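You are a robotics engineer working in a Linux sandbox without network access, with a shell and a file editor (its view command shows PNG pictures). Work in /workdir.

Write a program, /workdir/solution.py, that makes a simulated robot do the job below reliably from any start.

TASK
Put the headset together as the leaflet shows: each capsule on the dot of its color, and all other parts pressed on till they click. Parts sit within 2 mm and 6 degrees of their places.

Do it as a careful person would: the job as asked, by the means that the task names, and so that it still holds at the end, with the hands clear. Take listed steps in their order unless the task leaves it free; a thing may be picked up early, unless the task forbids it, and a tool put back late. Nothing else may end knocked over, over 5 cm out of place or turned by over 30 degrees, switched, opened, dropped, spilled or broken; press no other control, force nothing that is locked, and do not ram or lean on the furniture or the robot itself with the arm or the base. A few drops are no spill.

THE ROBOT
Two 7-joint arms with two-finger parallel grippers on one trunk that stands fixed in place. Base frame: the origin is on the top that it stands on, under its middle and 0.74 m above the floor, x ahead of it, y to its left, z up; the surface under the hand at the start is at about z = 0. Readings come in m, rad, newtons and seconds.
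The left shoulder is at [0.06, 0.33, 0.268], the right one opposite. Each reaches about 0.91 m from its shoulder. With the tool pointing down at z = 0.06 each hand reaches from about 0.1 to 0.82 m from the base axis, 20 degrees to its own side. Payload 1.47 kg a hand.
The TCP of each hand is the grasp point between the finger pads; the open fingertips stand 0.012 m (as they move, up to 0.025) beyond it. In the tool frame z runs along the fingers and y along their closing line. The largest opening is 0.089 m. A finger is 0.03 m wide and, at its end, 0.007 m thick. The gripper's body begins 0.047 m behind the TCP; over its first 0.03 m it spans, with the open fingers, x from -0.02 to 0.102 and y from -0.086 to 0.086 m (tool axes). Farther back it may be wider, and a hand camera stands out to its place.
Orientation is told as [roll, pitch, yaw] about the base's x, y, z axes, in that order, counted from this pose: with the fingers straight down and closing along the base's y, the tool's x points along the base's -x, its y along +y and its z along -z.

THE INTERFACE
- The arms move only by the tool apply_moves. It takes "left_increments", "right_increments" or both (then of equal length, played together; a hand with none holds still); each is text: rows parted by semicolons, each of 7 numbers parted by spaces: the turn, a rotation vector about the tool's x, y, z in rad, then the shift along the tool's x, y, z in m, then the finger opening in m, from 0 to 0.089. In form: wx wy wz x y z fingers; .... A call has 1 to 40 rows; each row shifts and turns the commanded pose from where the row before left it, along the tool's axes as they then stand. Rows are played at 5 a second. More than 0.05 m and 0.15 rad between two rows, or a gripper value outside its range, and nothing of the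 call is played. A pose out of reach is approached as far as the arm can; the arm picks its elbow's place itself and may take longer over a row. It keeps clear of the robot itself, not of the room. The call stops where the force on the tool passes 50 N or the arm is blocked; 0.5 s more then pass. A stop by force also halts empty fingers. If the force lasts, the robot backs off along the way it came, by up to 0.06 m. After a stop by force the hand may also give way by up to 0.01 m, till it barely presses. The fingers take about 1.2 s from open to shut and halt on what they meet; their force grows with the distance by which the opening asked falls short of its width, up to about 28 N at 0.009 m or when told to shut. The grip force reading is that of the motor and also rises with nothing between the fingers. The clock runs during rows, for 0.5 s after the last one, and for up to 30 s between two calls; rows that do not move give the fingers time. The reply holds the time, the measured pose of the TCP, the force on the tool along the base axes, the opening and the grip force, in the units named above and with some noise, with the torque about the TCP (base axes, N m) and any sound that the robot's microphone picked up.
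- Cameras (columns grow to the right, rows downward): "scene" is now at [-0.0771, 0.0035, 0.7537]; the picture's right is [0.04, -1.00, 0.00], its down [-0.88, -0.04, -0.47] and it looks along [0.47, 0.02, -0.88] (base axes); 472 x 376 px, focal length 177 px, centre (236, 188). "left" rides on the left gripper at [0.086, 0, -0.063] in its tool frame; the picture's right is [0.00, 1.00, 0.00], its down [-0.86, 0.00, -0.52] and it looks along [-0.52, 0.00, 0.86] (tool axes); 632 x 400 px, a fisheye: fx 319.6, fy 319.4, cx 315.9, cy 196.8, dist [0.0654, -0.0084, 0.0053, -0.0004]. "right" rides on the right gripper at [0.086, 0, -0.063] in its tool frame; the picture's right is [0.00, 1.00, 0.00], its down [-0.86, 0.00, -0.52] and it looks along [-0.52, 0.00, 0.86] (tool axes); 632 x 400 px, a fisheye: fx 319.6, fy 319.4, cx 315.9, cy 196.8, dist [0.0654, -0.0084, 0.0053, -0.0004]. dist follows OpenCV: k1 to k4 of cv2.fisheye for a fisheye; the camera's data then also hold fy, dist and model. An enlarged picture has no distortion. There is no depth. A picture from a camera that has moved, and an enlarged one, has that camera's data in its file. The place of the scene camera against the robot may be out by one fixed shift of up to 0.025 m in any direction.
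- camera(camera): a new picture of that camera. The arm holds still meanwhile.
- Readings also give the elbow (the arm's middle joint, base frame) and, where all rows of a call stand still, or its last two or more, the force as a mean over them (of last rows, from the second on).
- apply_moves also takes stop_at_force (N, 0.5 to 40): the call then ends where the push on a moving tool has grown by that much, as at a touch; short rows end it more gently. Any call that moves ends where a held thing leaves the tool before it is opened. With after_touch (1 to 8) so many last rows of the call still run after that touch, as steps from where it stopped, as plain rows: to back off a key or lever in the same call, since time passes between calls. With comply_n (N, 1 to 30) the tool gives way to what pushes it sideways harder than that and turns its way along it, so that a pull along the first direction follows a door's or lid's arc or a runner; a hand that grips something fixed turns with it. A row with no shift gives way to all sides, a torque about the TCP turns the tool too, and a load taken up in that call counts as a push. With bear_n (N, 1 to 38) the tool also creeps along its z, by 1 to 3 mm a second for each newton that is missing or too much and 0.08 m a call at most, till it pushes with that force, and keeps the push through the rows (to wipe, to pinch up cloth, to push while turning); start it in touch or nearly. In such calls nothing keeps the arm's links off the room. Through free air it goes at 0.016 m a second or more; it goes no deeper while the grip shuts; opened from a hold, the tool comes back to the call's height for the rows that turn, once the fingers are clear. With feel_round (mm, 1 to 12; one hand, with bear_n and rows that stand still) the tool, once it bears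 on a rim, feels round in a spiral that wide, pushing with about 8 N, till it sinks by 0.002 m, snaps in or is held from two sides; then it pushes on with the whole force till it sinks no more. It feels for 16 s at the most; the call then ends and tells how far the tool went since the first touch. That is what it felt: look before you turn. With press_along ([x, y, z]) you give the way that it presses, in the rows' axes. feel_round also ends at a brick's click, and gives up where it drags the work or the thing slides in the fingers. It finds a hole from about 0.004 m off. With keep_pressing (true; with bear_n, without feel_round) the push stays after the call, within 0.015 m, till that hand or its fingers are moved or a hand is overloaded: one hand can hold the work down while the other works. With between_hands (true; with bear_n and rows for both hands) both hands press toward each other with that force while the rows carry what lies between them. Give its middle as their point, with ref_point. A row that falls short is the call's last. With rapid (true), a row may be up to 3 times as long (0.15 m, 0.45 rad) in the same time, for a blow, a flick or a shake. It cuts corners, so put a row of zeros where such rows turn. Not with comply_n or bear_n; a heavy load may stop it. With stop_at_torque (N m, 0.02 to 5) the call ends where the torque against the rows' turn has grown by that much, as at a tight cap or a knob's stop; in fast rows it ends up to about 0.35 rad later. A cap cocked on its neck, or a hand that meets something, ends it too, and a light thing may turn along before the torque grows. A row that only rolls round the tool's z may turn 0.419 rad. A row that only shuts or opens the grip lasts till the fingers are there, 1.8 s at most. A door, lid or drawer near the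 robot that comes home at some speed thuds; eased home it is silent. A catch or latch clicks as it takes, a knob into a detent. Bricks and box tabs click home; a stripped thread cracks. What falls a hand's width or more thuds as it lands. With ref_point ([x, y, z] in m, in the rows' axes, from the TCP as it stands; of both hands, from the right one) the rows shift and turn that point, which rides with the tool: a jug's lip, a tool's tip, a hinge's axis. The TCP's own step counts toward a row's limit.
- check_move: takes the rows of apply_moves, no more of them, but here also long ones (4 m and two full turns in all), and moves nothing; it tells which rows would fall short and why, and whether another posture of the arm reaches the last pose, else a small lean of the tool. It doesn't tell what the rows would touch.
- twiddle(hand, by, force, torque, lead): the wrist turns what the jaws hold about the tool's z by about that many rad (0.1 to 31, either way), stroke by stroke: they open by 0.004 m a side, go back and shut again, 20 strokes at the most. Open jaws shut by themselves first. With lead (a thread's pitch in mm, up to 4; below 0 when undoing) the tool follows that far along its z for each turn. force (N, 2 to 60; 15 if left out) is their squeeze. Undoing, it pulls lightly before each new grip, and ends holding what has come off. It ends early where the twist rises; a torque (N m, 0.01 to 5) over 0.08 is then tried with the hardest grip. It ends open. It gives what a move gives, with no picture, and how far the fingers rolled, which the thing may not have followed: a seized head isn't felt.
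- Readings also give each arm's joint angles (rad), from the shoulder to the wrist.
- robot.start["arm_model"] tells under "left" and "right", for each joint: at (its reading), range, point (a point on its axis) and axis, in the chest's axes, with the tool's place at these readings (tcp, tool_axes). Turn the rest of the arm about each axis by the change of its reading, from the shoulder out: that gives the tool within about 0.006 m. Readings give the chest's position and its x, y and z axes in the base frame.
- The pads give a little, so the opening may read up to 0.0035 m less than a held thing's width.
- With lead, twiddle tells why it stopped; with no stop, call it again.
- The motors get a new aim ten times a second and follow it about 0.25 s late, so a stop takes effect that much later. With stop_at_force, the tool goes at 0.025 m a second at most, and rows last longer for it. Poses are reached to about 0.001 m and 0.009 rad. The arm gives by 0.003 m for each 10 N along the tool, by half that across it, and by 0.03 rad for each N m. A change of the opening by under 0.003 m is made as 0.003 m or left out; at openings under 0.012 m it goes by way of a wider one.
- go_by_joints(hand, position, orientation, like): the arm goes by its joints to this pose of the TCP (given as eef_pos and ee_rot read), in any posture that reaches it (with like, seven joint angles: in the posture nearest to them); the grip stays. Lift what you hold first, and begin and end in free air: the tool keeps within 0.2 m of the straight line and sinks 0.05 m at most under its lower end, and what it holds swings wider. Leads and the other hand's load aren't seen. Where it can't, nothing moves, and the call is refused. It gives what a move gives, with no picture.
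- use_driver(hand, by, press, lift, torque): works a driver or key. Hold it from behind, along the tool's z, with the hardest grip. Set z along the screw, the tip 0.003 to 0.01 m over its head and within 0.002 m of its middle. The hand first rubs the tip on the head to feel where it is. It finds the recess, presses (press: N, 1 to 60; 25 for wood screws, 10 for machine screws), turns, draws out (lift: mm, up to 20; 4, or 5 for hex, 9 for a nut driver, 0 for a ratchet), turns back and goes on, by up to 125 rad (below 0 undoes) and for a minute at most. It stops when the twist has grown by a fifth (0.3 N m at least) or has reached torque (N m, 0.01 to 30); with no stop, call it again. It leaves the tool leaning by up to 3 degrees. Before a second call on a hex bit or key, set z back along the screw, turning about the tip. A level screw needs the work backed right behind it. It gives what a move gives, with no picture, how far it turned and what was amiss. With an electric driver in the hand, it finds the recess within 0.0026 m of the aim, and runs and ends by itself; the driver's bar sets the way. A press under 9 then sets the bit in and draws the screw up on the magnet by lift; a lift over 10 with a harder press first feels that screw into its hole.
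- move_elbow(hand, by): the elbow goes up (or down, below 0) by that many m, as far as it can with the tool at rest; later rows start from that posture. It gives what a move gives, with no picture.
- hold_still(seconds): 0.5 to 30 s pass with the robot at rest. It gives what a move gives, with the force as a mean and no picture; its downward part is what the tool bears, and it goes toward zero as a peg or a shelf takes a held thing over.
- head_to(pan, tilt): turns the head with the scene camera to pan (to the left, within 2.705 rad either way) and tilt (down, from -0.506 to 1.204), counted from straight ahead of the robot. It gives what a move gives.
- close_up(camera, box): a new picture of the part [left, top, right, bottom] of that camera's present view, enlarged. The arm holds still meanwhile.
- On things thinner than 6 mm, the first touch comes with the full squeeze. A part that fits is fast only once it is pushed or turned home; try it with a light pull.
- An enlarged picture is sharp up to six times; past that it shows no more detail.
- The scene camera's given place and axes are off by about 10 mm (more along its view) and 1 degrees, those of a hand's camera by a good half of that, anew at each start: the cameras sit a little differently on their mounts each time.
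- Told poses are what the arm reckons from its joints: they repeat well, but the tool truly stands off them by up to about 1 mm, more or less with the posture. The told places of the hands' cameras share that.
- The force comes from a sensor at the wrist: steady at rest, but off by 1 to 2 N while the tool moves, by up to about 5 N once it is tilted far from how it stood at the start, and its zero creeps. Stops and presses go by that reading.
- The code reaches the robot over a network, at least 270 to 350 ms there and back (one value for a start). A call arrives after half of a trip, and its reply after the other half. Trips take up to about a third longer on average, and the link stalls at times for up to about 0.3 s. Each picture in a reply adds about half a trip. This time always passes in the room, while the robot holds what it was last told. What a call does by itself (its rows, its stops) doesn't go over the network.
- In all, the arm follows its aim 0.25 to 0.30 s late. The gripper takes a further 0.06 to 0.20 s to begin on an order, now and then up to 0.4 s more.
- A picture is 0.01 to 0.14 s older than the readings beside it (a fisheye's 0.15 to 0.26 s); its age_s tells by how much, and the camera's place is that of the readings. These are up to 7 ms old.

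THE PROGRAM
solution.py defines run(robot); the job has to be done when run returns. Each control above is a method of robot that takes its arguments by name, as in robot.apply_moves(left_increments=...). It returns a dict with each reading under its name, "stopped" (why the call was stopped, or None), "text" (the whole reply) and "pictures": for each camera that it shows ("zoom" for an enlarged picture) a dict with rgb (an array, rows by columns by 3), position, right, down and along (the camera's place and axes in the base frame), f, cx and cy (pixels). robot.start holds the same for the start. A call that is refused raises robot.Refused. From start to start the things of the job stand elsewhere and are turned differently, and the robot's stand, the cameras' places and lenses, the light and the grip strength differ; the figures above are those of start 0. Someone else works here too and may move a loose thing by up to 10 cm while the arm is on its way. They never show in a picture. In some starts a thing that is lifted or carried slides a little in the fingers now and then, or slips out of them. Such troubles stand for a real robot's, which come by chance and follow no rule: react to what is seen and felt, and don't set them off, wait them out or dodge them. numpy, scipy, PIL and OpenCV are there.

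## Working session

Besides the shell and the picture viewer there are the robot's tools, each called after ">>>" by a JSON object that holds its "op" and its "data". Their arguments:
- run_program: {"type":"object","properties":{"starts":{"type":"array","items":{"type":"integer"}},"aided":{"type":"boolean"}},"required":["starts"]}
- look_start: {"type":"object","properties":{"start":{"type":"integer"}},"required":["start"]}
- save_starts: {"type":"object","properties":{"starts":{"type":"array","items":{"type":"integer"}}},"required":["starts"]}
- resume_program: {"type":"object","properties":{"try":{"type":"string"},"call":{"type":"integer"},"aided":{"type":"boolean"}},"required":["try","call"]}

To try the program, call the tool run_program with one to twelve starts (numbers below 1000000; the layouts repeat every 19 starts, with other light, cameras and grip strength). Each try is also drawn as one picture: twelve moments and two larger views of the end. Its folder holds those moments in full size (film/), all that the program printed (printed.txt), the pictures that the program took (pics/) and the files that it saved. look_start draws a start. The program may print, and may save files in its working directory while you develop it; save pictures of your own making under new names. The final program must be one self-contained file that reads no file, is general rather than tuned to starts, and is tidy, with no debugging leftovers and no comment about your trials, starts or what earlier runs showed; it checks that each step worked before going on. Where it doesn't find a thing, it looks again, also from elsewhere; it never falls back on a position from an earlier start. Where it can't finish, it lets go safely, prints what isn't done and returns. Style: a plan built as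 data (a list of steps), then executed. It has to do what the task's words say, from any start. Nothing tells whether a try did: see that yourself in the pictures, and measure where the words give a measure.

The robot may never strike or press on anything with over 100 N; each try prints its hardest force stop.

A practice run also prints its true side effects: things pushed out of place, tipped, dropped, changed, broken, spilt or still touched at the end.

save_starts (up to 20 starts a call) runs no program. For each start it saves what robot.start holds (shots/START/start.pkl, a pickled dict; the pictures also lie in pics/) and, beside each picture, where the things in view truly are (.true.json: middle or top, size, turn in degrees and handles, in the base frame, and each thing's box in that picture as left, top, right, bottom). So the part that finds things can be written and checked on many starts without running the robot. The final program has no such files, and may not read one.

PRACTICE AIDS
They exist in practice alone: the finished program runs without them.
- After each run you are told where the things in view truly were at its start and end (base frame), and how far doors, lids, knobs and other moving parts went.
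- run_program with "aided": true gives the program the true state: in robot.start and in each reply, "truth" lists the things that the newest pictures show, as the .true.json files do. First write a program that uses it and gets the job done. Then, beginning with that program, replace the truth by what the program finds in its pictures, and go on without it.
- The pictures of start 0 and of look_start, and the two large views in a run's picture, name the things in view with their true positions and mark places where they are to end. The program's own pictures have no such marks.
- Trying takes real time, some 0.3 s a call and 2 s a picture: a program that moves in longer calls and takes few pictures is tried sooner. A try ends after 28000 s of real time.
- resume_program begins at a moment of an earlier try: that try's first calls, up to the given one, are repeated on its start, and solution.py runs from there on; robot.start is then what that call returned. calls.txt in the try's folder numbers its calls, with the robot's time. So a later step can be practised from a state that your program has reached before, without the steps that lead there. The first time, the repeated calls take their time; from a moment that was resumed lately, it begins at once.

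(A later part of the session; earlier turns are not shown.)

```bash
cd /workdir; ls dev runs; wc -l dev/*.py
```

```text
dev:
bundle.py
dbg.py
dimfit.py
edge.py
g1.py
g2.py
g3.py
g4.py
g5.py
g6.py
g7.py
layouts.py
lib.py
m1_arm.py
meas.py
par_all.pkl
par_frame.pkl
par_r.pkl
pm.py
shapes0.py
t1.py
v1_geom.py
v2_fit.py
x1.py
x10.py
x11.py
x2.py
x3.py
x4.py
x5.py
x6.py
x7.py
x8.py
x9.py

runs:
002_start1
003_start0
004_start0
006_start0
007_start0
008_start0
009_start0
010_start0
011_start0
012_start0
013_start0
014_start0
015_start0
016_start0
017_start0
018_start0
019_start0
020_start0
020_start115
020_start116
020_start117
   68 dev/bundle.py
   16 dev/dbg.py
   42 dev/dimfit.py
  101 dev/edge.py
   12 dev/g1.py
   30 dev/g2.py
   32 dev/g3.py
   19 dev/g4.py
   31 dev/g5.py
   19 dev/g6.py
   11 dev/g7.py
   10 dev/layouts.py
   11 dev/lib.py
  125 dev/m1_arm.py
   21 dev/meas.py
   34 dev/pm.py
   23 dev/shapes0.py
   20 dev/t1.py
  190 dev/v1_geom.py
  175 dev/v2_fit.py
   78 dev/x1.py
   71 dev/x10.py
   41 dev/x11.py
  101 dev/x2.py
  127 dev/x3.py
   24 dev/x4.py
   63 dev/x5.py
   64 dev/x6.py
   60 dev/x7.py
   67 dev/x8.py
   50 dev/x9.py
 1736 total
```

```bash
cd /workdir/dev; cat v1_geom.py v2_fit.py shapes0.py
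```

```text
import itertools
import math
from collections import namedtuple

import cv2
import numpy as np
from scipy.optimize import least_squares
from scipy.spatial.transform import Rotation

# ----------------------------------------------------------------------------
# Geometry (millimetres and radians throughout)
# ----------------------------------------------------------------------------

UP = np.array([0.0, 0.0, 1.0])


def unit(v):
    return v / (np.linalg.norm(v, axis=-1, keepdims=True) + 1e-12)


def wrap(angle):
    return (angle + np.pi) % (2 * np.pi) - np.pi


def turn(rotvec):
    return Rotation.from_rotvec(rotvec).as_matrix()


def radial(angles):
    return np.stack([np.cos(angles), np.sin(angles), np.zeros_like(angles)], -1)


def rectangle(x, y, half_x, half_y):
    return [(x - half_x, y - half_y), (x + half_x, y - half_y),
            (x + half_x, y + half_y), (x - half_x, y + half_y)]


def strip(line, half_width):
    """The outline of a band of even width along a polyline."""
    line = np.array(line, float)
    side = unit(np.gradient(line, axis=0))[:, ::-1] * [-half_width, half_width]
    return np.vstack([line - side, (line + side)[::-1]])


def in_polygon(polygon, x, y):
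    inside = np.zeros(len(x), bool)
    for (x0, y0), (x1, y1) in zip(polygon, np.roll(polygon, -1, 0)):
        if y0 != y1:
            inside ^= ((y0 > y) != (y1 > y)) & (x < x0 + (y - y0) * (x1 - x0) / (y1 - y0))
    return inside


class Pose:
    """A rigid placement: calling it maps points from its own axes outward."""

    def __init__(self, p=(0, 0, 0), R=None):
        self.p = np.array(p, float)
        self.R = np.eye(3) if R is None else R

    @staticmethod
    def level(p, yaw=0.0):
        return Pose(p, turn(UP * yaw))

    def __call__(self, points):
        return np.asarray(points, float) @ self.R.T + self.p

    def __mul__(self, other):
        return Pose(self(other.p), self.R @ other.R)

    def inverse(self):
        return Pose(-self.p @ self.R, self.R.T)

    def shifted(self, by):
        return Pose(self.p + by, self.R)

    def nudged(self, step, axes=None):
        """Shifted by step[:3] and turned in place by step[3:], both given in `axes`."""
        axes = np.eye(3) if axes is None else axes
        return Pose(self.p + axes @ step[:3], turn(axes @ step[3:]) @ self.R)

    @property
    def yaw(self):
        return math.atan2(self.R[1, 0] - self.R[0, 1], self.R[0, 0] + self.R[1, 1])

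    @property
    def tilt(self):
        return math.acos(np.clip(self.R[2, 2], -1, 1))


class Shape:
    """Solids, and sample points on the edges that they show in a picture.

    A row of `edges` holds: point, tangent, the normals of the two faces that
    meet there, and whether it is a crease (or else shows only as an outline).
    """

    def __init__(self):
        self.edges = np.zeros((0, 13))
        self.solids = []

    def _add(self, points, tangent, normal_a, normal_b, crease):
        columns = [np.broadcast_to(unit(np.asarray(v, float)), points.shape)
                   for v in (tangent, normal_a, normal_b)]
        flag = np.full((len(points), 1), float(crease))
        self.edges = np.vstack([self.edges, np.hstack([points, *columns, flag])])
        return self

    def line(self, a, b, normal_a=UP, normal_b=UP, crease=True, gap=1.5):
        a, b = np.array(a, float), np.array(b, float)
        count = max(1, round(np.linalg.norm(b - a) / gap))
        share = (np.arange(count)[:, None] + 0.5) / count
        return self._add(a + share * (b - a), b - a, normal_a, normal_b, crease)

    def ring(self, r, z, at=(0, 0), count=72, face_a=(0, 1), face_b=(0, 1), crease=True):
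        out = radial((np.arange(count) + 0.5) * 2 * np.pi / count)
        return self._add(out * r + [*at, z], np.cross(UP, out), out * face_a[0] + UP * face_a[1],
                         out * face_b[0] + UP * face_b[1], crease)

    def lathe(self, profile, at=(0, 0), smooth=(), count=72):
        """A turned solid from its counter-clockwise (radius, height) profile."""
        profile = np.array(profile, float)
        run = np.roll(profile, -1, 0) - profile
        face = unit(run[:, ::-1] * [1, -1])
        angles = np.arange(count) * 2 * np.pi / count
        for i, (r, z) in enumerate(profile):
            if r > 0:
                self.ring(r, z, at, count, face[i - 1], face[i], i not in smooth)
            if abs(run[i, 1]) > 2 and r + run[i, 0] > 0:
                levels = max(2, round(abs(run[i, 1]) / 1.5))
                facets = [radial(angles + s * np.pi / count) * face[i, 0] + UP * face[i, 1]
                          for s in (-1, 1)]
                for share in (np.arange(levels) + 0.5) / levels:
                    side_r, side_z = profile[i] + share * run[i]
                    self._add(radial(angles) * side_r + [*at, side_z],
                              radial(angles) * run[i, 0] + UP * run[i, 1], *facets, False)
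        self.solids.append((profile, np.array(at, float), None))
        return self

    def prism(self, outline, bottom, top, gap=1.5):
        """An upright solid from its counter-clockwise outline."""
        outline = np.array(outline, float)
        following = np.roll(outline, -1, 0)
        face = unit(np.cross(np.c_[following - outline, np.zeros(len(outline))], UP))
        for i, (a, b) in enumerate(zip(outline, following)):
            self.line([*a, top], [*b, top], face[i], UP, gap=gap)
            self.line([*a, bottom], [*b, bottom], face[i], -UP, gap=gap)
            self.line([*a, bottom], [*a, top], face[i - 1], face[i],
                      face[i - 1] @ face[i] < 0.6, gap)
        self.solids.append((outline, None, (bottom, top)))
        return self

    def join(self, other, at=(0, 0, 0), edges=True):
        """Takes in another shape, shifted; without its edges it only hides things."""
        at = np.array(at, float)
        if edges:
            self.edges = np.vstack([self.edges, other.edges + np.r_[at, np.zeros(10)]])
        for polygon, axis, span in other.solids:
            if span is None:
                self.solids.append((polygon + [0, at[2]], axis + at[:2], None))
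            else:
                self.solids.append((polygon + at[:2], None, np.add(span, at[2])))
        return self

    def contains(self, points):
        inside = np.zeros(points.shape[:-1], bool)
        x, y, z = np.moveaxis(points, -1, 0)
        for polygon, axis, span in self.solids:
            if span is None:
                a, b, near = np.hypot(x - axis[0], y - axis[1]) + 1e-6, z, True
            else:
                a, b, near = x, y, (z > span[0]) & (z < span[1])
            low, high = polygon.min(0), polygon.max(0)
            near = near & (a > low[0]) & (a < high[0]) & (b > low[1]) & (b < high[1])
            if near.any():
                inside[near] |= in_polygon(polygon, a[near], b[near])
        return inside

    def hides(self, points, eye, steps):
        rays = points[:, None] + unit(eye - points)[:, None] * steps[:, None]
        return self.contains(rays).any(1)

    def seen_from(self, eye):
        """The points and tangents of the edges that show from `eye`."""
        e = self.edges
        sight = eye - e[:, :3]
        front_a, front_b = (sight * e[:, 6:9]).sum(1) > 0, (sight * e[:, 9:12]).sum(1) > 0
        e = e[(front_a ^ front_b) | (front_a & (e[:, 12] > 0))]
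        lifted = e[:, :3] + 0.15 * unit(e[:, 6:9] + e[:, 9:12])
        e = e[~self.hides(lifted, eye, np.r_[0, np.geomspace(0.4, 60, 28)])]
        return e[:, :3], e[:, 3:6]


# ----------------------------------------------------------------------------
# Pictures, and fitting a shape's edges to them
# ----------------------------------------------------------------------------

def told_place(picture):
    axes = np.column_stack([picture["right"], picture["down"], picture["along"]])
    return Pose(np.array(picture["position"]) * 1000, Rotation.from_matrix(axes).as_matrix())


class View:
    """An undistorted picture; `mount` corrects the camera's told place."""

    def __init__(self, picture, mount=Pose(), blockers=()):
        self.told = told_place(picture)
        self.place = self.told * mount
        self.f, self.centre = picture["f"], np.array([picture["cx"], picture["cy"]])
        self.blockers = list(blockers)
        self.image = cv2.GaussianBlur(picture["rgb"].astype(np.float32), (0, 0), 1.0)
        self.size = np.array(self.image.shape[1::-1])
        gradient = sum(way * cv2.Sobel(self.image, cv2.CV_32F, dx, 1 - dx) / 8
                       for way, dx in ((1, 1), (1j, 0)))
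        power = (abs(gradient) ** 2).sum(2)
        level = cv2.GaussianBlur(self.image.mean(2), (0, 0), 3) + 10
        self.grain = math.sqrt(np.percentile(power, 35))
        # The edge direction as a doubled angle, with a length that saturates with contrast.
        field = (gradient ** 2).sum(2) / (power + (0.012 * level) ** 2 + (2 * self.grain) ** 2)
        self._fields = {0: np.dstack([field.real, field.imag]).astype(np.float32)}

    def project(self, points, place=None):
        place = place or self.place
        q = (points - place.p) @ place.R
        return q[..., :2] / np.maximum(q[..., 2:], 1) * self.f + self.centre

    def ray(self, pixel):
        return unit(self.place.R @ [*((pixel - self.centre) / self.f), 1])

    def within(self, pixels, margin=3):
        return ((pixels > margin) & (pixels < self.size - 1 - margin)).all(-1)

    def scale(self, point):
        """Pixels per millimetre at a point."""
        return self.f / max((point - self.place.p) @ self.place.R[:, 2], 1)

    def field(self, blur):
        level = max(0, round(2 * math.log2(max(blur, 1e-3))))
        if level not in self._fields:
            self._fields[level] = cv2.GaussianBlur(self._fields[0], (0, 0), 2 ** (level / 2))
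        return self._fields[level]

    def colour(self, points):
        pixels = np.clip(self.project(points).round().astype(int), 0, self.size - 1)
        return np.median(self.image[pixels[:, 1], pixels[:, 0]], axis=0)

    def outline(self, shape, pose):
        """The shape's edges that nothing known hides: points and tangents, in its own axes."""
        points, tangents = shape.seen_from(pose.inverse()(self.place.p))
        for blocker, place in self.blockers:
            into = place.inverse()
            free = ~blocker.hides(into(pose(points)), into(self.place.p), np.arange(0, 150, 2.5))
            points, tangents = points[free], tangents[free]
        return points, tangents

    def trace(self, points, tangents, pose):
        """Edge points in the picture, with the edges' unit normals."""
        pixels = self.project(pose(points))
        along = unit(self.project(pose(points + 0.1 * tangents)) - pixels)
        return pixels, along[:, ::-1] * [-1, 1]

    def nearest_edges(self, pixels, normals, reach):
        """How far along each normal the likeliest edge lies, and how clear it is (0 to 1)."""
        offsets = np.arange(-reach - 1, reach + 1.01, 0.5)
        across = pixels[:, None] + normals[:, None] * offsets[:, None]
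        profile = sum(cv2.remap(self.image, (across + t * normals[:, None, ::-1] * [1, -1])
                                .astype(np.float32), None, cv2.INTER_CUBIC,
                                borderMode=cv2.BORDER_REPLICATE) for t in (-2, 0, 2)) / 3
        slope = np.linalg.norm(profile[:, 2:] - profile[:, :-2], axis=2)
        floor = (0.012 * (profile[:, 1:-1].mean(2) + 10)) ** 2 + (1.5 * self.grain) ** 2
        clear = (slope ** 2 / (slope ** 2 + floor))[:, 1:-1]
        before, at, after = slope[:, :-2], slope[:, 1:-1], slope[:, 2:]
        clear = clear * ((at > before) & (at >= after))
        offsets = offsets[2:-2]
        best = (np.arange(len(pixels)), (clear * np.exp(-2 * (offsets / reach) ** 2)).argmax(1))
        bend = np.minimum((before - 2 * at + after)[best], -1e-6)
        return offsets[best[1]] + np.clip(0.25 * (before - after)[best] / bend, -0.5, 0.5), clear[best]


def lookup(field, pixels):
    """The field's values at pixels (any leading shape), zero outside of the picture."""
    flat = pixels.reshape(-1, pixels.shape[-2], 2).astype(np.float32)
    parts = [cv2.remap(field, flat[i:i + 30000], None, cv2.INTER_LINEAR)
             for i in range(0, len(flat), 30000)]
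    return np.concatenate(parts).reshape(pixels.shape)


def agreement(view, shape, pose, shifts, blur, most=260):
    """How well the picture's edges follow the shape's, at each shift of the pose."""
    points, tangents = view.outline(shape, pose)
    if len(points) < 12:
        return np.zeros(len(shifts))
    some = np.unique(np.linspace(0, len(points) - 1, most).astype(int))
    _, normals = view.trace(points[some], tangents[some], pose)
    doubled = np.c_[normals[:, 0] ** 2 - normals[:, 1] ** 2, 2 * normals.prod(1)]
    q = ((pose(points[some]) - view.place.p) @ view.place.R).astype(np.float32)
    q = q + (shifts @ view.place.R).astype(np.float32)[:, None]
    pixels = q[..., :2] * (view.f / np.maximum(q[..., 2:], 1)) + view.centre
    values = lookup(view.field(blur * view.scale(pose.p)), pixels)
    return values.reshape(len(shifts), -1) @ doubled.ravel() / len(some)


def search(view, shape, pose, spans, step, lever, axes=None, keep=1):
    """The best poses on a grid of +-spans about `pose` (three shifts, three turns).

    `lever` is the length by which a turn's step is matched to a shift's.
    """
    axes = np.eye(3) if axes is None else axes
    pitches = [step] * 3 + [step / lever] * 3
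    ticks = [np.arange(-round(span / pitch), round(span / pitch) + 1) * pitch
             for span, pitch in zip(spans, pitches)]
    shifts = np.array(list(itertools.product(*ticks[:3]))) @ axes.T
    found = []
    for rotvec in itertools.product(*ticks[3:]):
        turned = pose.nudged(np.r_[0, 0, 0, rotvec], axes)
        scores = agreement(view, shape, turned, shifts, 0.55 * step)
        for _ in range(keep):
            best = scores.argmax()
            found.append((scores[best], turned.shifted(shifts[best])))
            scores[np.linalg.norm(shifts - shifts[best], axis=1) < 2.5 * step] = -1
    return [pose for _, pose in sorted(found, key=lambda item: -item[0])[:keep]]


Fit = namedtuple("Fit", "pose quality count")


def refine(view, shape, pose, freedom, axes=None, reaches=(8, 5, 3, 2.5)):
    """Draws the pose onto the picture's edges; `freedom` says how far each of the six may go.

    The quality is the share of the shape's edges in view that the picture bears out.
    """
    freedom = np.maximum(freedom, 1e-6)
    total = np.zeros(6)
    for reach in reaches:
        points, tangents = view.outline(shape, pose)
        pixels, normals = view.trace(points, tangents, pose)
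        inside = view.within(pixels)
        if inside.sum() < 12:
            return Fit(pose, 0.0, 0)
        points, pixels, normals = points[inside], pixels[inside], normals[inside]
        offsets, clear = view.nearest_edges(pixels, normals, reach)
        slopes = np.column_stack([
            ((view.project(pose.nudged(1e-4 * e, axes)(points)) - pixels) * normals).sum(1) / 1e-4
            for e in np.eye(6)])
        step = np.zeros(6)
        for _ in range(6):
            weight = clear / (1 + ((offsets - slopes @ step) / (0.35 * reach)) ** 2) ** 2 / 4
            step = np.linalg.solve(slopes.T @ (slopes * weight[:, None]) + np.diag(freedom ** -2),
                                   slopes.T @ (weight * offsets) - total / freedom ** 2)
        pose, total = pose.nudged(step, axes), total + step
    miss = offsets - slopes @ step
    return Fit(pose, float(np.mean(clear * np.exp(-0.5 * (miss / 0.9) ** 2))), len(points))


def locate(view, shape, guess, spans, freedom, lever, axes=None, step=2.0, tries=3):
    """Searches about a guess, from coarse to fine, and returns the best fit."""
    fits = []
    loose = np.array(spans) > 0
    for pose in search(view, shape, guess, spans, step, lever, axes, tries):
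        fine = step
        while fine * view.scale(pose.p) > 5:
            fine /= 2
            pose, = search(view, shape, pose, loose * np.repeat([3 * fine, 2 * fine / lever], 3),
                           fine, lever, axes)
        fits.append(refine(view, shape, pose, freedom, axes))
    return max(fits, key=lambda fit: fit.quality)


def grille_shape():
    s = Shape().lathe([(0, 0), (23.5, 0), (23.5, 15.1), (22, 16.6), (0, 16.6)])
    s.ring(1.2, 16.75, count=6)
    for k in (1, 2, 3):
        for at in radial(np.arange(6 * k) * np.pi / (3 * k)) * 4.76 * k:
            s.ring(1.2, 16.75, at[:2], count=6)
    return s
CAPSULE = Shape().lathe([(0, 0), (14, 0), (14, 15.9), (13, 16.9), (0, 16.9)]).ring(10.5, 17.05).ring(4.1, 17.05, count=36)
GRILLE = grille_shape()
GRILLE_BODY = Shape().lathe([(0, 0), (23.5, 0), (23.5, 15.1), (22, 16.6), (0, 16.6)])
CUSHION = Shape().lathe([(24, 0), (27, 0), (28.4, 6), (28.1, 12), (25.6, 16.4), (21.5, 17), (16.9, 16.1), (15.5, 10), (24, 8)], smooth=(2, 3, 4, 5, 6))
FOAM = Shape().lathe([(0, 0), (9.5, 0), (10.2, 15.1), (8.3, 21), (5, 23.4), (0, 23.4)], smooth=(3, 4))
BOOM = (Shape().prism(rectangle(0, 0, 7.9, 7.9), 0, 12.45, 0.9)
        .prism(strip([(0, -6), (1.2, -23.06), (6.76, -39.17), (16.84, -53.59), (32.54, -65.91), (46.02, -71.26)], 3), 0.2, 8.65)
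        .lathe([(0, 0), (8.5, 0), (8.5, 9), (7.5, 10), (4.5, 10), (4.5, 23), (3.5, 24), (0, 24)], (52.1, -73.7), count=36))
CUP = Shape().lathe([(0, 1.8), (25.45, 1.8), (25.45, 8.7), (20, 8.9), (20, 12.7), (18.8, 13.9), (15.45, 13.9), (14.45, 12.9), (14.45, 5.1), (0, 5.1)]).ring(11, 5.15)
LUG = (Shape().prism([(-72.2, -5.1), (-89.7, -20.15), (-92.1, -23.5), (-92.8, -28), (-90.9, -32.6), (-86.6, -35.65), (-81.45, -35.7), (-59.05, -20.6)], 0, 2.75, 1.1)
       .prism(rectangle(-84, -27, 3.8, 2.35), 2.75, 9.7, 0.7))
FRAME = Shape().join(LUG)
for x in (-50, 50):
    FRAME.join(CUP, (x, 0, 0)).prism(rectangle(x, 29.7, 7.8, 9.7), 0.8, 7.8)
```

```bash
cd /workdir/dev; cat m1_arm.py dbg.py x11.py dimfit.py layouts.py lib.py
```

```text
# ----------------------------------------------------------------------------
# A hand. Its pose is level when the fingers point down: z up, x away from its camera.
# ----------------------------------------------------------------------------

TOOL_AXES = np.diag([-1.0, 1.0, -1.0])
WIDEST = 89.0


def fingertips(opening):
    """How far below the grasp point the fingertips are at this opening."""
    return float(np.interp(opening, [0, 16, 28, 47, 57, 70, 89],
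                           [24.4, 25.4, 25.1, 23.3, 21.7, 18.8, 12.2]))


def fingers_shape(opening):
    shape = Shape()
    for side in (-1, 1):
        shape.prism(rectangle(0, side * (opening / 2 + 5.5), 16, 6), -fingertips(opening) - 1, 40, 50)
    return shape


class Hand:
    def __init__(self, robot, side):
        self.robot, self.side = robot, side
        self.reply = robot.start
        self.aim = self.pose
        self.asked = self.opening
        self.lens = robot.camera(camera=side)["pictures"][side]
        self.camera = self.pose.inverse() * told_place(self.lens)
        self.mount = Pose()
        model = robot.start.get("arm_model", {}).get(side, {"point": [[0.06, 0.33 if side == "left" else -0.33]], "axis": [[0, 0, 1 if side == "left" else -1]]})
        self.base = np.array(model["point"][0][:2]) * 1000
        self.wrist_sense = -np.sign(model["axis"][0][2]) if len(model["axis"]) > 1 else model["axis"][0][2]

    def reading(self, name):
        return np.array(self.reply[f"{self.side}_{name}"], float)

    @property
    def pose(self):
        return Pose(self.reading("eef_pos") * 1000,
                    Rotation.from_euler("xyz", self.reading("ee_rot")).as_matrix())

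    @property
    def opening(self):
        return float(self.reading("width")) * 1000

    def rows(self, poses, opening):
        rows, at = [], self.aim
        for pose in poses:
            step = at.inverse() * pose
            numbers = [*TOOL_AXES @ Rotation.from_matrix(step.R).as_rotvec(),
                       *TOOL_AXES @ step.p / 1000, opening / 1000]
            rows.append(" ".join(f"{n:.6f}" for n in numbers))
            at = pose
        return "; ".join(rows)

    def bearing(self, point):
        return math.atan2(*(point[:2] - self.base)[::-1])

    def twist(self, pose):
        """How far the wrist is wound at a pose; 0, its middle, has the camera facing the arm's base."""
        return wrap(pose.yaw - self.bearing(pose.p) - np.pi)

    def route(self, goals, stride=45):
        """Row poses through the goals, turning the way that keeps the wrist within its range."""
        joint = self.reading("joint angles")[6] * self.wrist_sense
        at, poses = self.aim, []
        wound = joint + wrap(self.twist(at) - joint)
        for goal in goals:
            swing = self.bearing(goal.p) - self.bearing(at.p)
            spin = wrap(goal.yaw - at.yaw)
            if abs(wound + spin - swing) > max(np.pi + 0.2, abs(wound) + 0.2):
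                spin = self.twist(goal) - wound + swing
            wound += spin - swing
            leans = [Rotation.from_matrix(turn(-UP * pose.yaw) @ pose.R).as_rotvec() for pose in (at, goal)]
            count = max(1, math.ceil(np.linalg.norm(goal.p - at.p) / stride),
                        math.ceil(math.hypot(spin, np.linalg.norm(leans[1] - leans[0])) / 0.14))
            for share in np.arange(1, count + 1) / count:
                poses.append(Pose(at.p + share * (goal.p - at.p), turn(UP * (at.yaw + share * spin))
                                  @ turn(leans[0] + share * (leans[1] - leans[0]))))
            at = goal
        return poses

    def check(self, *goals, opening=70):
        poses = self.route(goals)
        poses = poses[::-1][::math.ceil(len(poses) / 40)][::-1]
        return self.robot.check_move(**{self.side + "_increments": self.rows(poses, opening)})["text"]

    def play(self, poses, opening=None, **options):
        if opening is not None:
            self.asked = opening
        self.reply = self.robot.apply_moves(**{self.side + "_increments": self.rows(poses, self.asked)}, **options)
        self.aim = self.pose if self.reply["stopped"] or "bear_n" in options else poses[-1]
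        if np.linalg.norm(self.aim.p - self.pose.p) > 2.5 + 0.7 * np.linalg.norm(self.reading("ft_force")):
            self.aim = self.pose
        extra = [l for l in self.reply["text"].split("\n") if not l.startswith(("left", "right", "chest", "head", "clock", "stops"))]
        extra += [(k, v) for k, v in self.reply.items() if not k.startswith(("left", "right", "chest", "head", "clock", "stops", "text", "stopped", "pictures", "truth"))]
        print(f"  {self.reply['clock']} {self.side} p{self.pose.p.round(1)} err{(self.pose.p - poses[-1].p).round(1)} tilt{self.pose.tilt:.3f} F{self.reading('ft_force')} T{self.reading('torque')} w{self.opening:.1f} g{self.reading('gripper_force')}", options or "", *extra)
        return self.reply

    def move(self, *goals, opening=None, stride=40, **options):
        poses = self.route(goals, stride)
        for i in range(0, len(poses), 40):
            self.play(poses[i:i + 40], opening, **options)
        return self.reply

    def grip(self, opening):
        return self.play([self.aim], opening)

    def look(self, points, blockers=()):
        """A close-up of the points."""
        place = self.pose * self.camera * self.mount
        q = (np.array(points, float) - place.p) @ place.R
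        off_axis = np.arctan2(np.hypot(q[:, 0], q[:, 1]), q[:, 2])
        bent = off_axis * (1 + sum(k * off_axis ** (2 * i + 2) for i, k in enumerate(self.lens["dist"])))
        pixels = unit(q[:, :2]) * bent[:, None] * self.lens["f"] + [self.lens["cx"], self.lens["cy"]]
        size = np.array(self.lens["rgb"].shape[1::-1])
        middle = (pixels.min(0) + pixels.max(0)) / 2
        half = np.maximum(np.ptp(pixels, axis=0) / 2, 52)
        low = np.clip(middle - half, 0, size - 100)
        high = np.clip(middle + half, low + 100, size)
        picture = self.robot.close_up(camera=self.side, box=[int(v) for v in (*low, *high)])["pictures"]["zoom"]
        return View(picture, self.mount, [(fingers_shape(self.opening), self.pose), *blockers])


_n = itertools.count()
def show(view, items, tag=""):
    im = np.clip(255 * (view.image / 255.) ** 0.7, 0, 255).astype("u1")
    for shape, pose in items:
        pts, tan = view.outline(shape, pose)
        if not len(pts): continue
        px, nr = view.trace(pts, tan, pose)
        off, cl = view.nearest_edges(px, nr, 3)
        for p, o, c in zip(px, off, cl):
            cv2.circle(im, tuple((np.clip(p, -1e4, 1e4) * 16).round().astype(int).tolist()), 16, (0, 255, 0) if abs(o) < 1 and c > 0.4 else (255, 0, 255), -1, cv2.LINE_AA, 4)
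    im = im[::-1, ::-1].copy()
    cv2.putText(im, tag, (5, 40), 0, 0.8, (0, 200, 255), 2)
    cv2.imwrite(f"dbg_{next(_n):03d}.png", im[:, :, ::-1])
np.set_printoptions(precision=2, suppress=True)


def ball(p, r): return np.array(p) + r * np.vstack([np.eye(3), -np.eye(3)])
def leaning(p, yaw, lean): return Pose(p, turn(UP * yaw) @ turn([0, lean, 0]))
def run(robot):
    import json
    L, R = Hand(robot, "left"), Hand(robot, "right")
    t = [t for t in robot.start["truth"] if "frame" in t["name"]][0]
    yaw = np.radians(t["yaw"])
    F = Pose.level(np.r_[np.array(t["centre"][:2]) * 1000, 0], yaw) * Pose([8.7, -63.8, 0])
    log = []
    def shot(h, tag, pts):
        h.play([h.aim] * 2)
        v = h.look(pts)
        log.append((tag, h.side, h.opening, h.pose.p.tolist(), h.reading("ee_rot").tolist(), v.told.p.tolist()))
    def park(h): 
        s = 1 if h.side == "left" else -1
        p = np.array([430, s * 600, 330.])
        h.move(Pose.level([*h.aim.p[:2], 330], h.aim.yaw), Pose.level(p, h.bearing(p) + np.pi))
    for h in (L, R): h.move(Pose.level([*h.aim.p[:2], 330], h.aim.yaw))
    for h in sorted((L, R), key=lambda h: -abs(h.aim.p[1])): park(h)
    robot.head_to(pan=0, tilt=1.0)
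    robot.close_up(camera="scene", box=[118, 70, 354, 258])
    for h, ys in ((R, (-420, -110)), (L, (510, 200))):
        for w in (20, 55, 89):
            h.grip(w)
            shot(h, "finger", h.pose([[x, y * (w / 2 + 18), z] for x in (-16, 16) for y in (-1, 1) for z in (-27, 15)]))
        for y in ys:
            tile = lambda x: [[x + a * 200, y + b * 185, 0] for a in (-1, 0, 1) for b in (-1, 0, 1)]
            h.move(leaning([400, y, 330], np.pi, 0.54)); shot(h, "far", tile(470))
            h.move(leaning([330, y, 330], np.pi, 0.0)); shot(h, "near", tile(120))
        cups = [F([x, 0, 0]) for x in (-50, 50)]
        cup = max(cups, key=lambda c: min(np.linalg.norm(c[:2] - k.base) for k in (L, R)))
        if 230 < np.linalg.norm(cup[:2] - h.base) < 620:
            b = h.bearing(cup) + np.pi
            h.move(Pose.level([*cup[:2], 330], b))
            for tw, z, dx in ((0, 130, 0), (0, 55, 0), (1.6, 55, 0), (1.6, 75, 30), (-1.6, 55, 0), (-1.6, 90, -15)):
                if tw == -1.6 and z == 55: h.move(Pose.level([*cup[:2], 70], b))
                h.move(Pose.level([*cup[:2], z], b + tw) * Pose([dx, 0, 0])); shot(h, "cal", ball(cup + UP * 8, 45))
        park(h)
    json.dump(log, open("log.json", "w"))
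from lib import *
g=use('v1_geom.py','v2_fit.py','shapes0.py','m1_arm.py','dbg.py'); globals().update(g)
ML=Pose([2.84,-1.16,13.52],turn(0.01*np.array([0.55,-0.82,-0.13])))
def vis(shape,eye):
    e=shape.edges; sight=eye-e[:,:3]
    fa,fb=(sight*e[:,6:9]).sum(1)>0,(sight*e[:,9:12]).sum(1)>0
    idx=np.nonzero((fa^fb)|(fa&(e[:,12]>0)))[0]
    l=e[idx,:3]+0.15*unit(e[idx,6:9]+e[idx,9:12])
    return idx[~shape.hides(l,eye,np.r_[0,np.geomspace(0.4,60,28)])]
def dimfit(build,x,sig,items,reaches=(12,8,6,4,3,3,3),viewsig=0.25):
    """items: list of (view,pose,group); pose xy free per view"""
    x=np.array(x,float);x0=x.copy();n=len(x);poses=[it[1] for it in items]
    groups=sorted({it[2] for it in items}); tot=np.zeros(n+3*len(groups)+2*len(items))
    S=np.r_[sig,[3,3,0.01]*len(groups),[viewsig]*2*len(items)]
    for reach in reaches:
        sh=build(x);alts=[build(x+1e-3*e) for e in np.eye(n)]
        Js,rs,ws=[],[],[]
        for k,(v,_,gr) in enumerate(items):
            pose=poses[k]; idx=vis(sh,pose.inverse()(v.place.p)); e=sh.edges[idx]
            px,nr=v.trace(e[:,:3],e[:,3:6],pose); ok=v.within(px); idx,e,px,nr=idx[ok],e[ok],px[ok],nr[ok]
            off,cl=v.nearest_edges(px,nr,reach)
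            J=np.zeros((len(px),len(tot)))
            for j,a in enumerate(alts):
                if len(a.edges)==len(sh.edges): J[:,j]=((v.project(pose(a.edges[idx,:3]))-px)*nr).sum(1)/1e-3
            for c,j in enumerate((0,1,5)):
                col=((v.project(pose.nudged(1e-4*np.eye(6)[j])(e[:,:3]))-px)*nr).sum(1)/1e-4
                J[:,n+3*groups.index(gr)+c]=col
                if c<2: J[:,n+3*len(groups)+2*k+c]=col
            Js.append(J);rs.append(off);ws.append(cl)
        J,r,w0=np.vstack(Js),np.concatenate(rs),np.concatenate(ws);d=np.zeros(len(tot))
        for _ in range(8):
            w=w0/(1+((r-J@d)/(0.3*reach))**2)**2/9
            d=np.linalg.solve(J.T@(J*w[:,None])+np.diag(S**-2.),J.T@(w*r)-tot/S**2)
        tot+=d;x=x+d[:n]
        for k,it in enumerate(items):
            a=d[n+3*groups.index(it[2]):][:3];b=d[n+3*len(groups)+2*k:][:2]
            poses[k]=poses[k].nudged(np.r_[a[:2]+b,0,0,0,a[2]])
    sh=build(x)
    print('x',list(x.round(2)));
    for (v,_,_),p in zip(items,poses):
        f=refine(v,sh,p,[1,1,0,0,0,0],reaches=(3,2.5)); print(p.p, round(f.quality,2), f.count); show(v,[(sh,p)])
    return x
import json,numpy as np
def layout(s):
    seen={}
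    for c in ('scene','left','right'):
        for t in json.load(open(f'/workdir/shots/{s}/pics/000_{c}.true.json'))['things']:
            seen.setdefault((t['name'],tuple(t['centre'])),t)
    return list(seen.values())
if __name__=='__main__':
    import matplotlib; matplotlib.use('Agg')
    import matplotlib.pyplot as plt
import json,cv2,numpy as np
def load(path):
    j=json.load(open(path+'.json'))
    for k in('position','right','down','along','dist'):
        if k in j:j[k]=np.array(j[k])
    j['rgb']=cv2.imread(path+'.png')[:,:,::-1].copy()
    return j
def use(*files,g=None):
    g={} if g is None else g
    exec(compile(''.join(open('/workdir/dev/'+f).read() for f in files),'cat','exec'),g)
    return g
```

```bash
cd /workdir
ls runs/020_start0 runs/020_start0/pics | head -80; cat tab.py; for s in 0 1 12; do python3 tab.py $s; done
```

```text
runs/020_start0:
calls.txt
film
film.png
log.json
pics
printed.txt
solution.py

runs/020_start0/pics:
000_left.json
000_left.png
000_right.json
000_right.png
000_scene.json
000_scene.png
001_left.json
001_left.png
002_right.json
002_right.png
010_zoom.json
010_zoom.png
014_zoom.json
014_zoom.png
017_zoom.json
017_zoom.png
021_zoom.json
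021_zoom.png
025_zoom.json
025_zoom.png
028_zoom.json
028_zoom.png
032_zoom.json
032_zoom.png
036_zoom.json
036_zoom.png
041_zoom.json
041_zoom.png
044_zoom.json
044_zoom.png
048_zoom.json
048_zoom.png
051_zoom.json
051_zoom.png
056_zoom.json
056_zoom.png
060_zoom.json
060_zoom.png
065_zoom.json
065_zoom.png
069_zoom.json
069_zoom.png
072_zoom.json
072_zoom.png
076_zoom.json
076_zoom.png
080_zoom.json
080_zoom.png
084_zoom.json
084_zoom.png
087_zoom.json
087_zoom.png
092_zoom.json
092_zoom.png
096_zoom.json
096_zoom.png
099_zoom.json
099_zoom.png
103_zoom.json
103_zoom.png
108_zoom.json
108_zoom.png
111_zoom.json
111_zoom.png
import json,glob,pickle
import sys
for s in map(int,sys.argv[1:]):
    d=pickle.load(open(f'shots/{s}/start.pkl','rb'))
    print('---',s,d['left_eef_pos'],d['right_eef_pos'],d['left_ee_rot'],d['right_ee_rot'],d['head pan, tilt'])
    seen={}
    for c in ('scene','left','right'):
        for t in json.load(open(f'shots/{s}/pics/000_{c}.true.json'))['things']:
            k=(t['name'],tuple(t['centre']))
            seen.setdefault(k,[t,''])
            if 'box' in t: seen[k][1]+=c[0]
    for k,(t,c) in sorted(seen.items()):
        print('   ',t['name'].ljust(22),t['centre'],t['size'],t['yaw'],t['tilt'],c,{a:b for a,b in t.items() if a not in('name','centre','size','yaw','tilt','box','foot_top_z')} or '')
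--- 0 [0.4206, 0.1936, 0.2661] [0.435, -0.1578, 0.2509] [0.0, 0.0, 0.0] [0.0, 0.0, 0.0] [0.042, 1.084]
    blue speaker capsule   [0.187, -0.134, 0.009] [0.028, 0.028, 0.017] 113.0 0 slr 
    ear cushion            [0.16, -0.242, 0.008] [0.057, 0.057, 0.017] -151.0 0 sr 
    ear cushion            [0.335, 0.202, 0.008] [0.057, 0.057, 0.017] -130.0 0 slr 
    foam windscreen        [0.373, -0.193, 0.012] [0.02, 0.02, 0.023] 4.0 0 lr 
    headset frame          [0.395, 0.019, 0.009] [0.168, 0.2, 0.018] -89.0 0 slr 
    headset leaflet        [0.622, 0.022, 0.133] [0.42, 0.193, 0.265] -90.0 0 slr 
    microphone boom        [0.5, 0.349, 0.012] [0.068, 0.09, 0.024] -83.0 0 slr 
    red speaker capsule    [0.255, 0.237, 0.009] [0.028, 0.028, 0.017] 66.0 0 slr 
    speaker grille         [0.327, -0.118, 0.008] [0.047, 0.047, 0.017] 78.0 0 slr 
    speaker grille         [0.48, -0.251, 0.008] [0.047, 0.047, 0.017] -62.0 0 slr 
--- 1 [0.3968, 0.5334, 0.3258] [0.3876, 0.0575, 0.2979] [-0.001, 0.002, 0.0] [0.0, 0.002, 0.005] [0.546, 1.049]
    blue speaker capsule   [0.139, 0.021, 0.009] [0.028, 0.028, 0.017] -130.0 0 slr 
    ear cushion            [0.267, -0.056, 0.008] [0.057, 0.057, 0.017] -79.0 0 slr 
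    ear cushion            [0.345, 0.619, 0.008] [0.057, 0.057, 0.017] 86.0 0 lr 
    foam windscreen        [0.038, 0.229, 0.012] [0.02, 0.02, 0.023] -171.0 0 sl 
    headset frame          [0.277, 0.321, 0.009] [0.168, 0.2, 0.018] -36.0 0 slr 
    headset leaflet        [0.513, -0.059, 0.133] [0.42, 0.193, 0.265] -138.0 0 slr 
    microphone boom        [0.584, 0.413, 0.012] [0.068, 0.09, 0.024] -40.0 0 slr 
    red speaker capsule    [0.542, 0.321, 0.009] [0.028, 0.028, 0.017] 3.0 0 slr 
    speaker grille         [0.403, 0.089, 0.008] [0.047, 0.047, 0.017] 59.0 0 slr 
    speaker grille         [0.486, 0.367, 0.008] [0.047, 0.047, 0.017] 60.0 0 slr 
--- 12 [0.2925, 0.4394, 0.2637] [0.4627, 0.0091, 0.2996] [-0.003, -0.002, 0.002] [0.002, 0.0, 0.002] [0.684, 0.949]
    blue speaker capsule   [0.225, 0.145, 0.009] [0.028, 0.028, 0.017] 177.0 0 slr 
    ear cushion            [0.321, 0.225, 0.008] [0.057, 0.057, 0.017] 126.0 0 slr 
    ear cushion            [0.638, 0.272, 0.008] [0.057, 0.057, 0.017] -30.0 0 slr 
    foam windscreen        [0.134, 0.014, 0.012] [0.02, 0.02, 0.023] 127.0 0 lr 
    headset frame          [0.444, 0.52, 0.009] [0.168, 0.2, 0.018] -20.0 0 slr 
    headset leaflet        [0.5, -0.071, 0.133] [0.42, 0.193, 0.265] -125.0 0 slr 
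    microphone boom        [0.559, 0.339, 0.012] [0.068, 0.09, 0.024] 50.0 0 slr 
    red speaker capsule    [0.267, 0.334, 0.009] [0.028, 0.028, 0.017] -56.0 0 lr 
    speaker grille         [0.245, 0.264, 0.008] [0.047, 0.047, 0.017] 93.0 0 slr 
    speaker grille         [0.483, 0.224, 0.008] [0.047, 0.047, 0.017] -23.0 0 slr 
```

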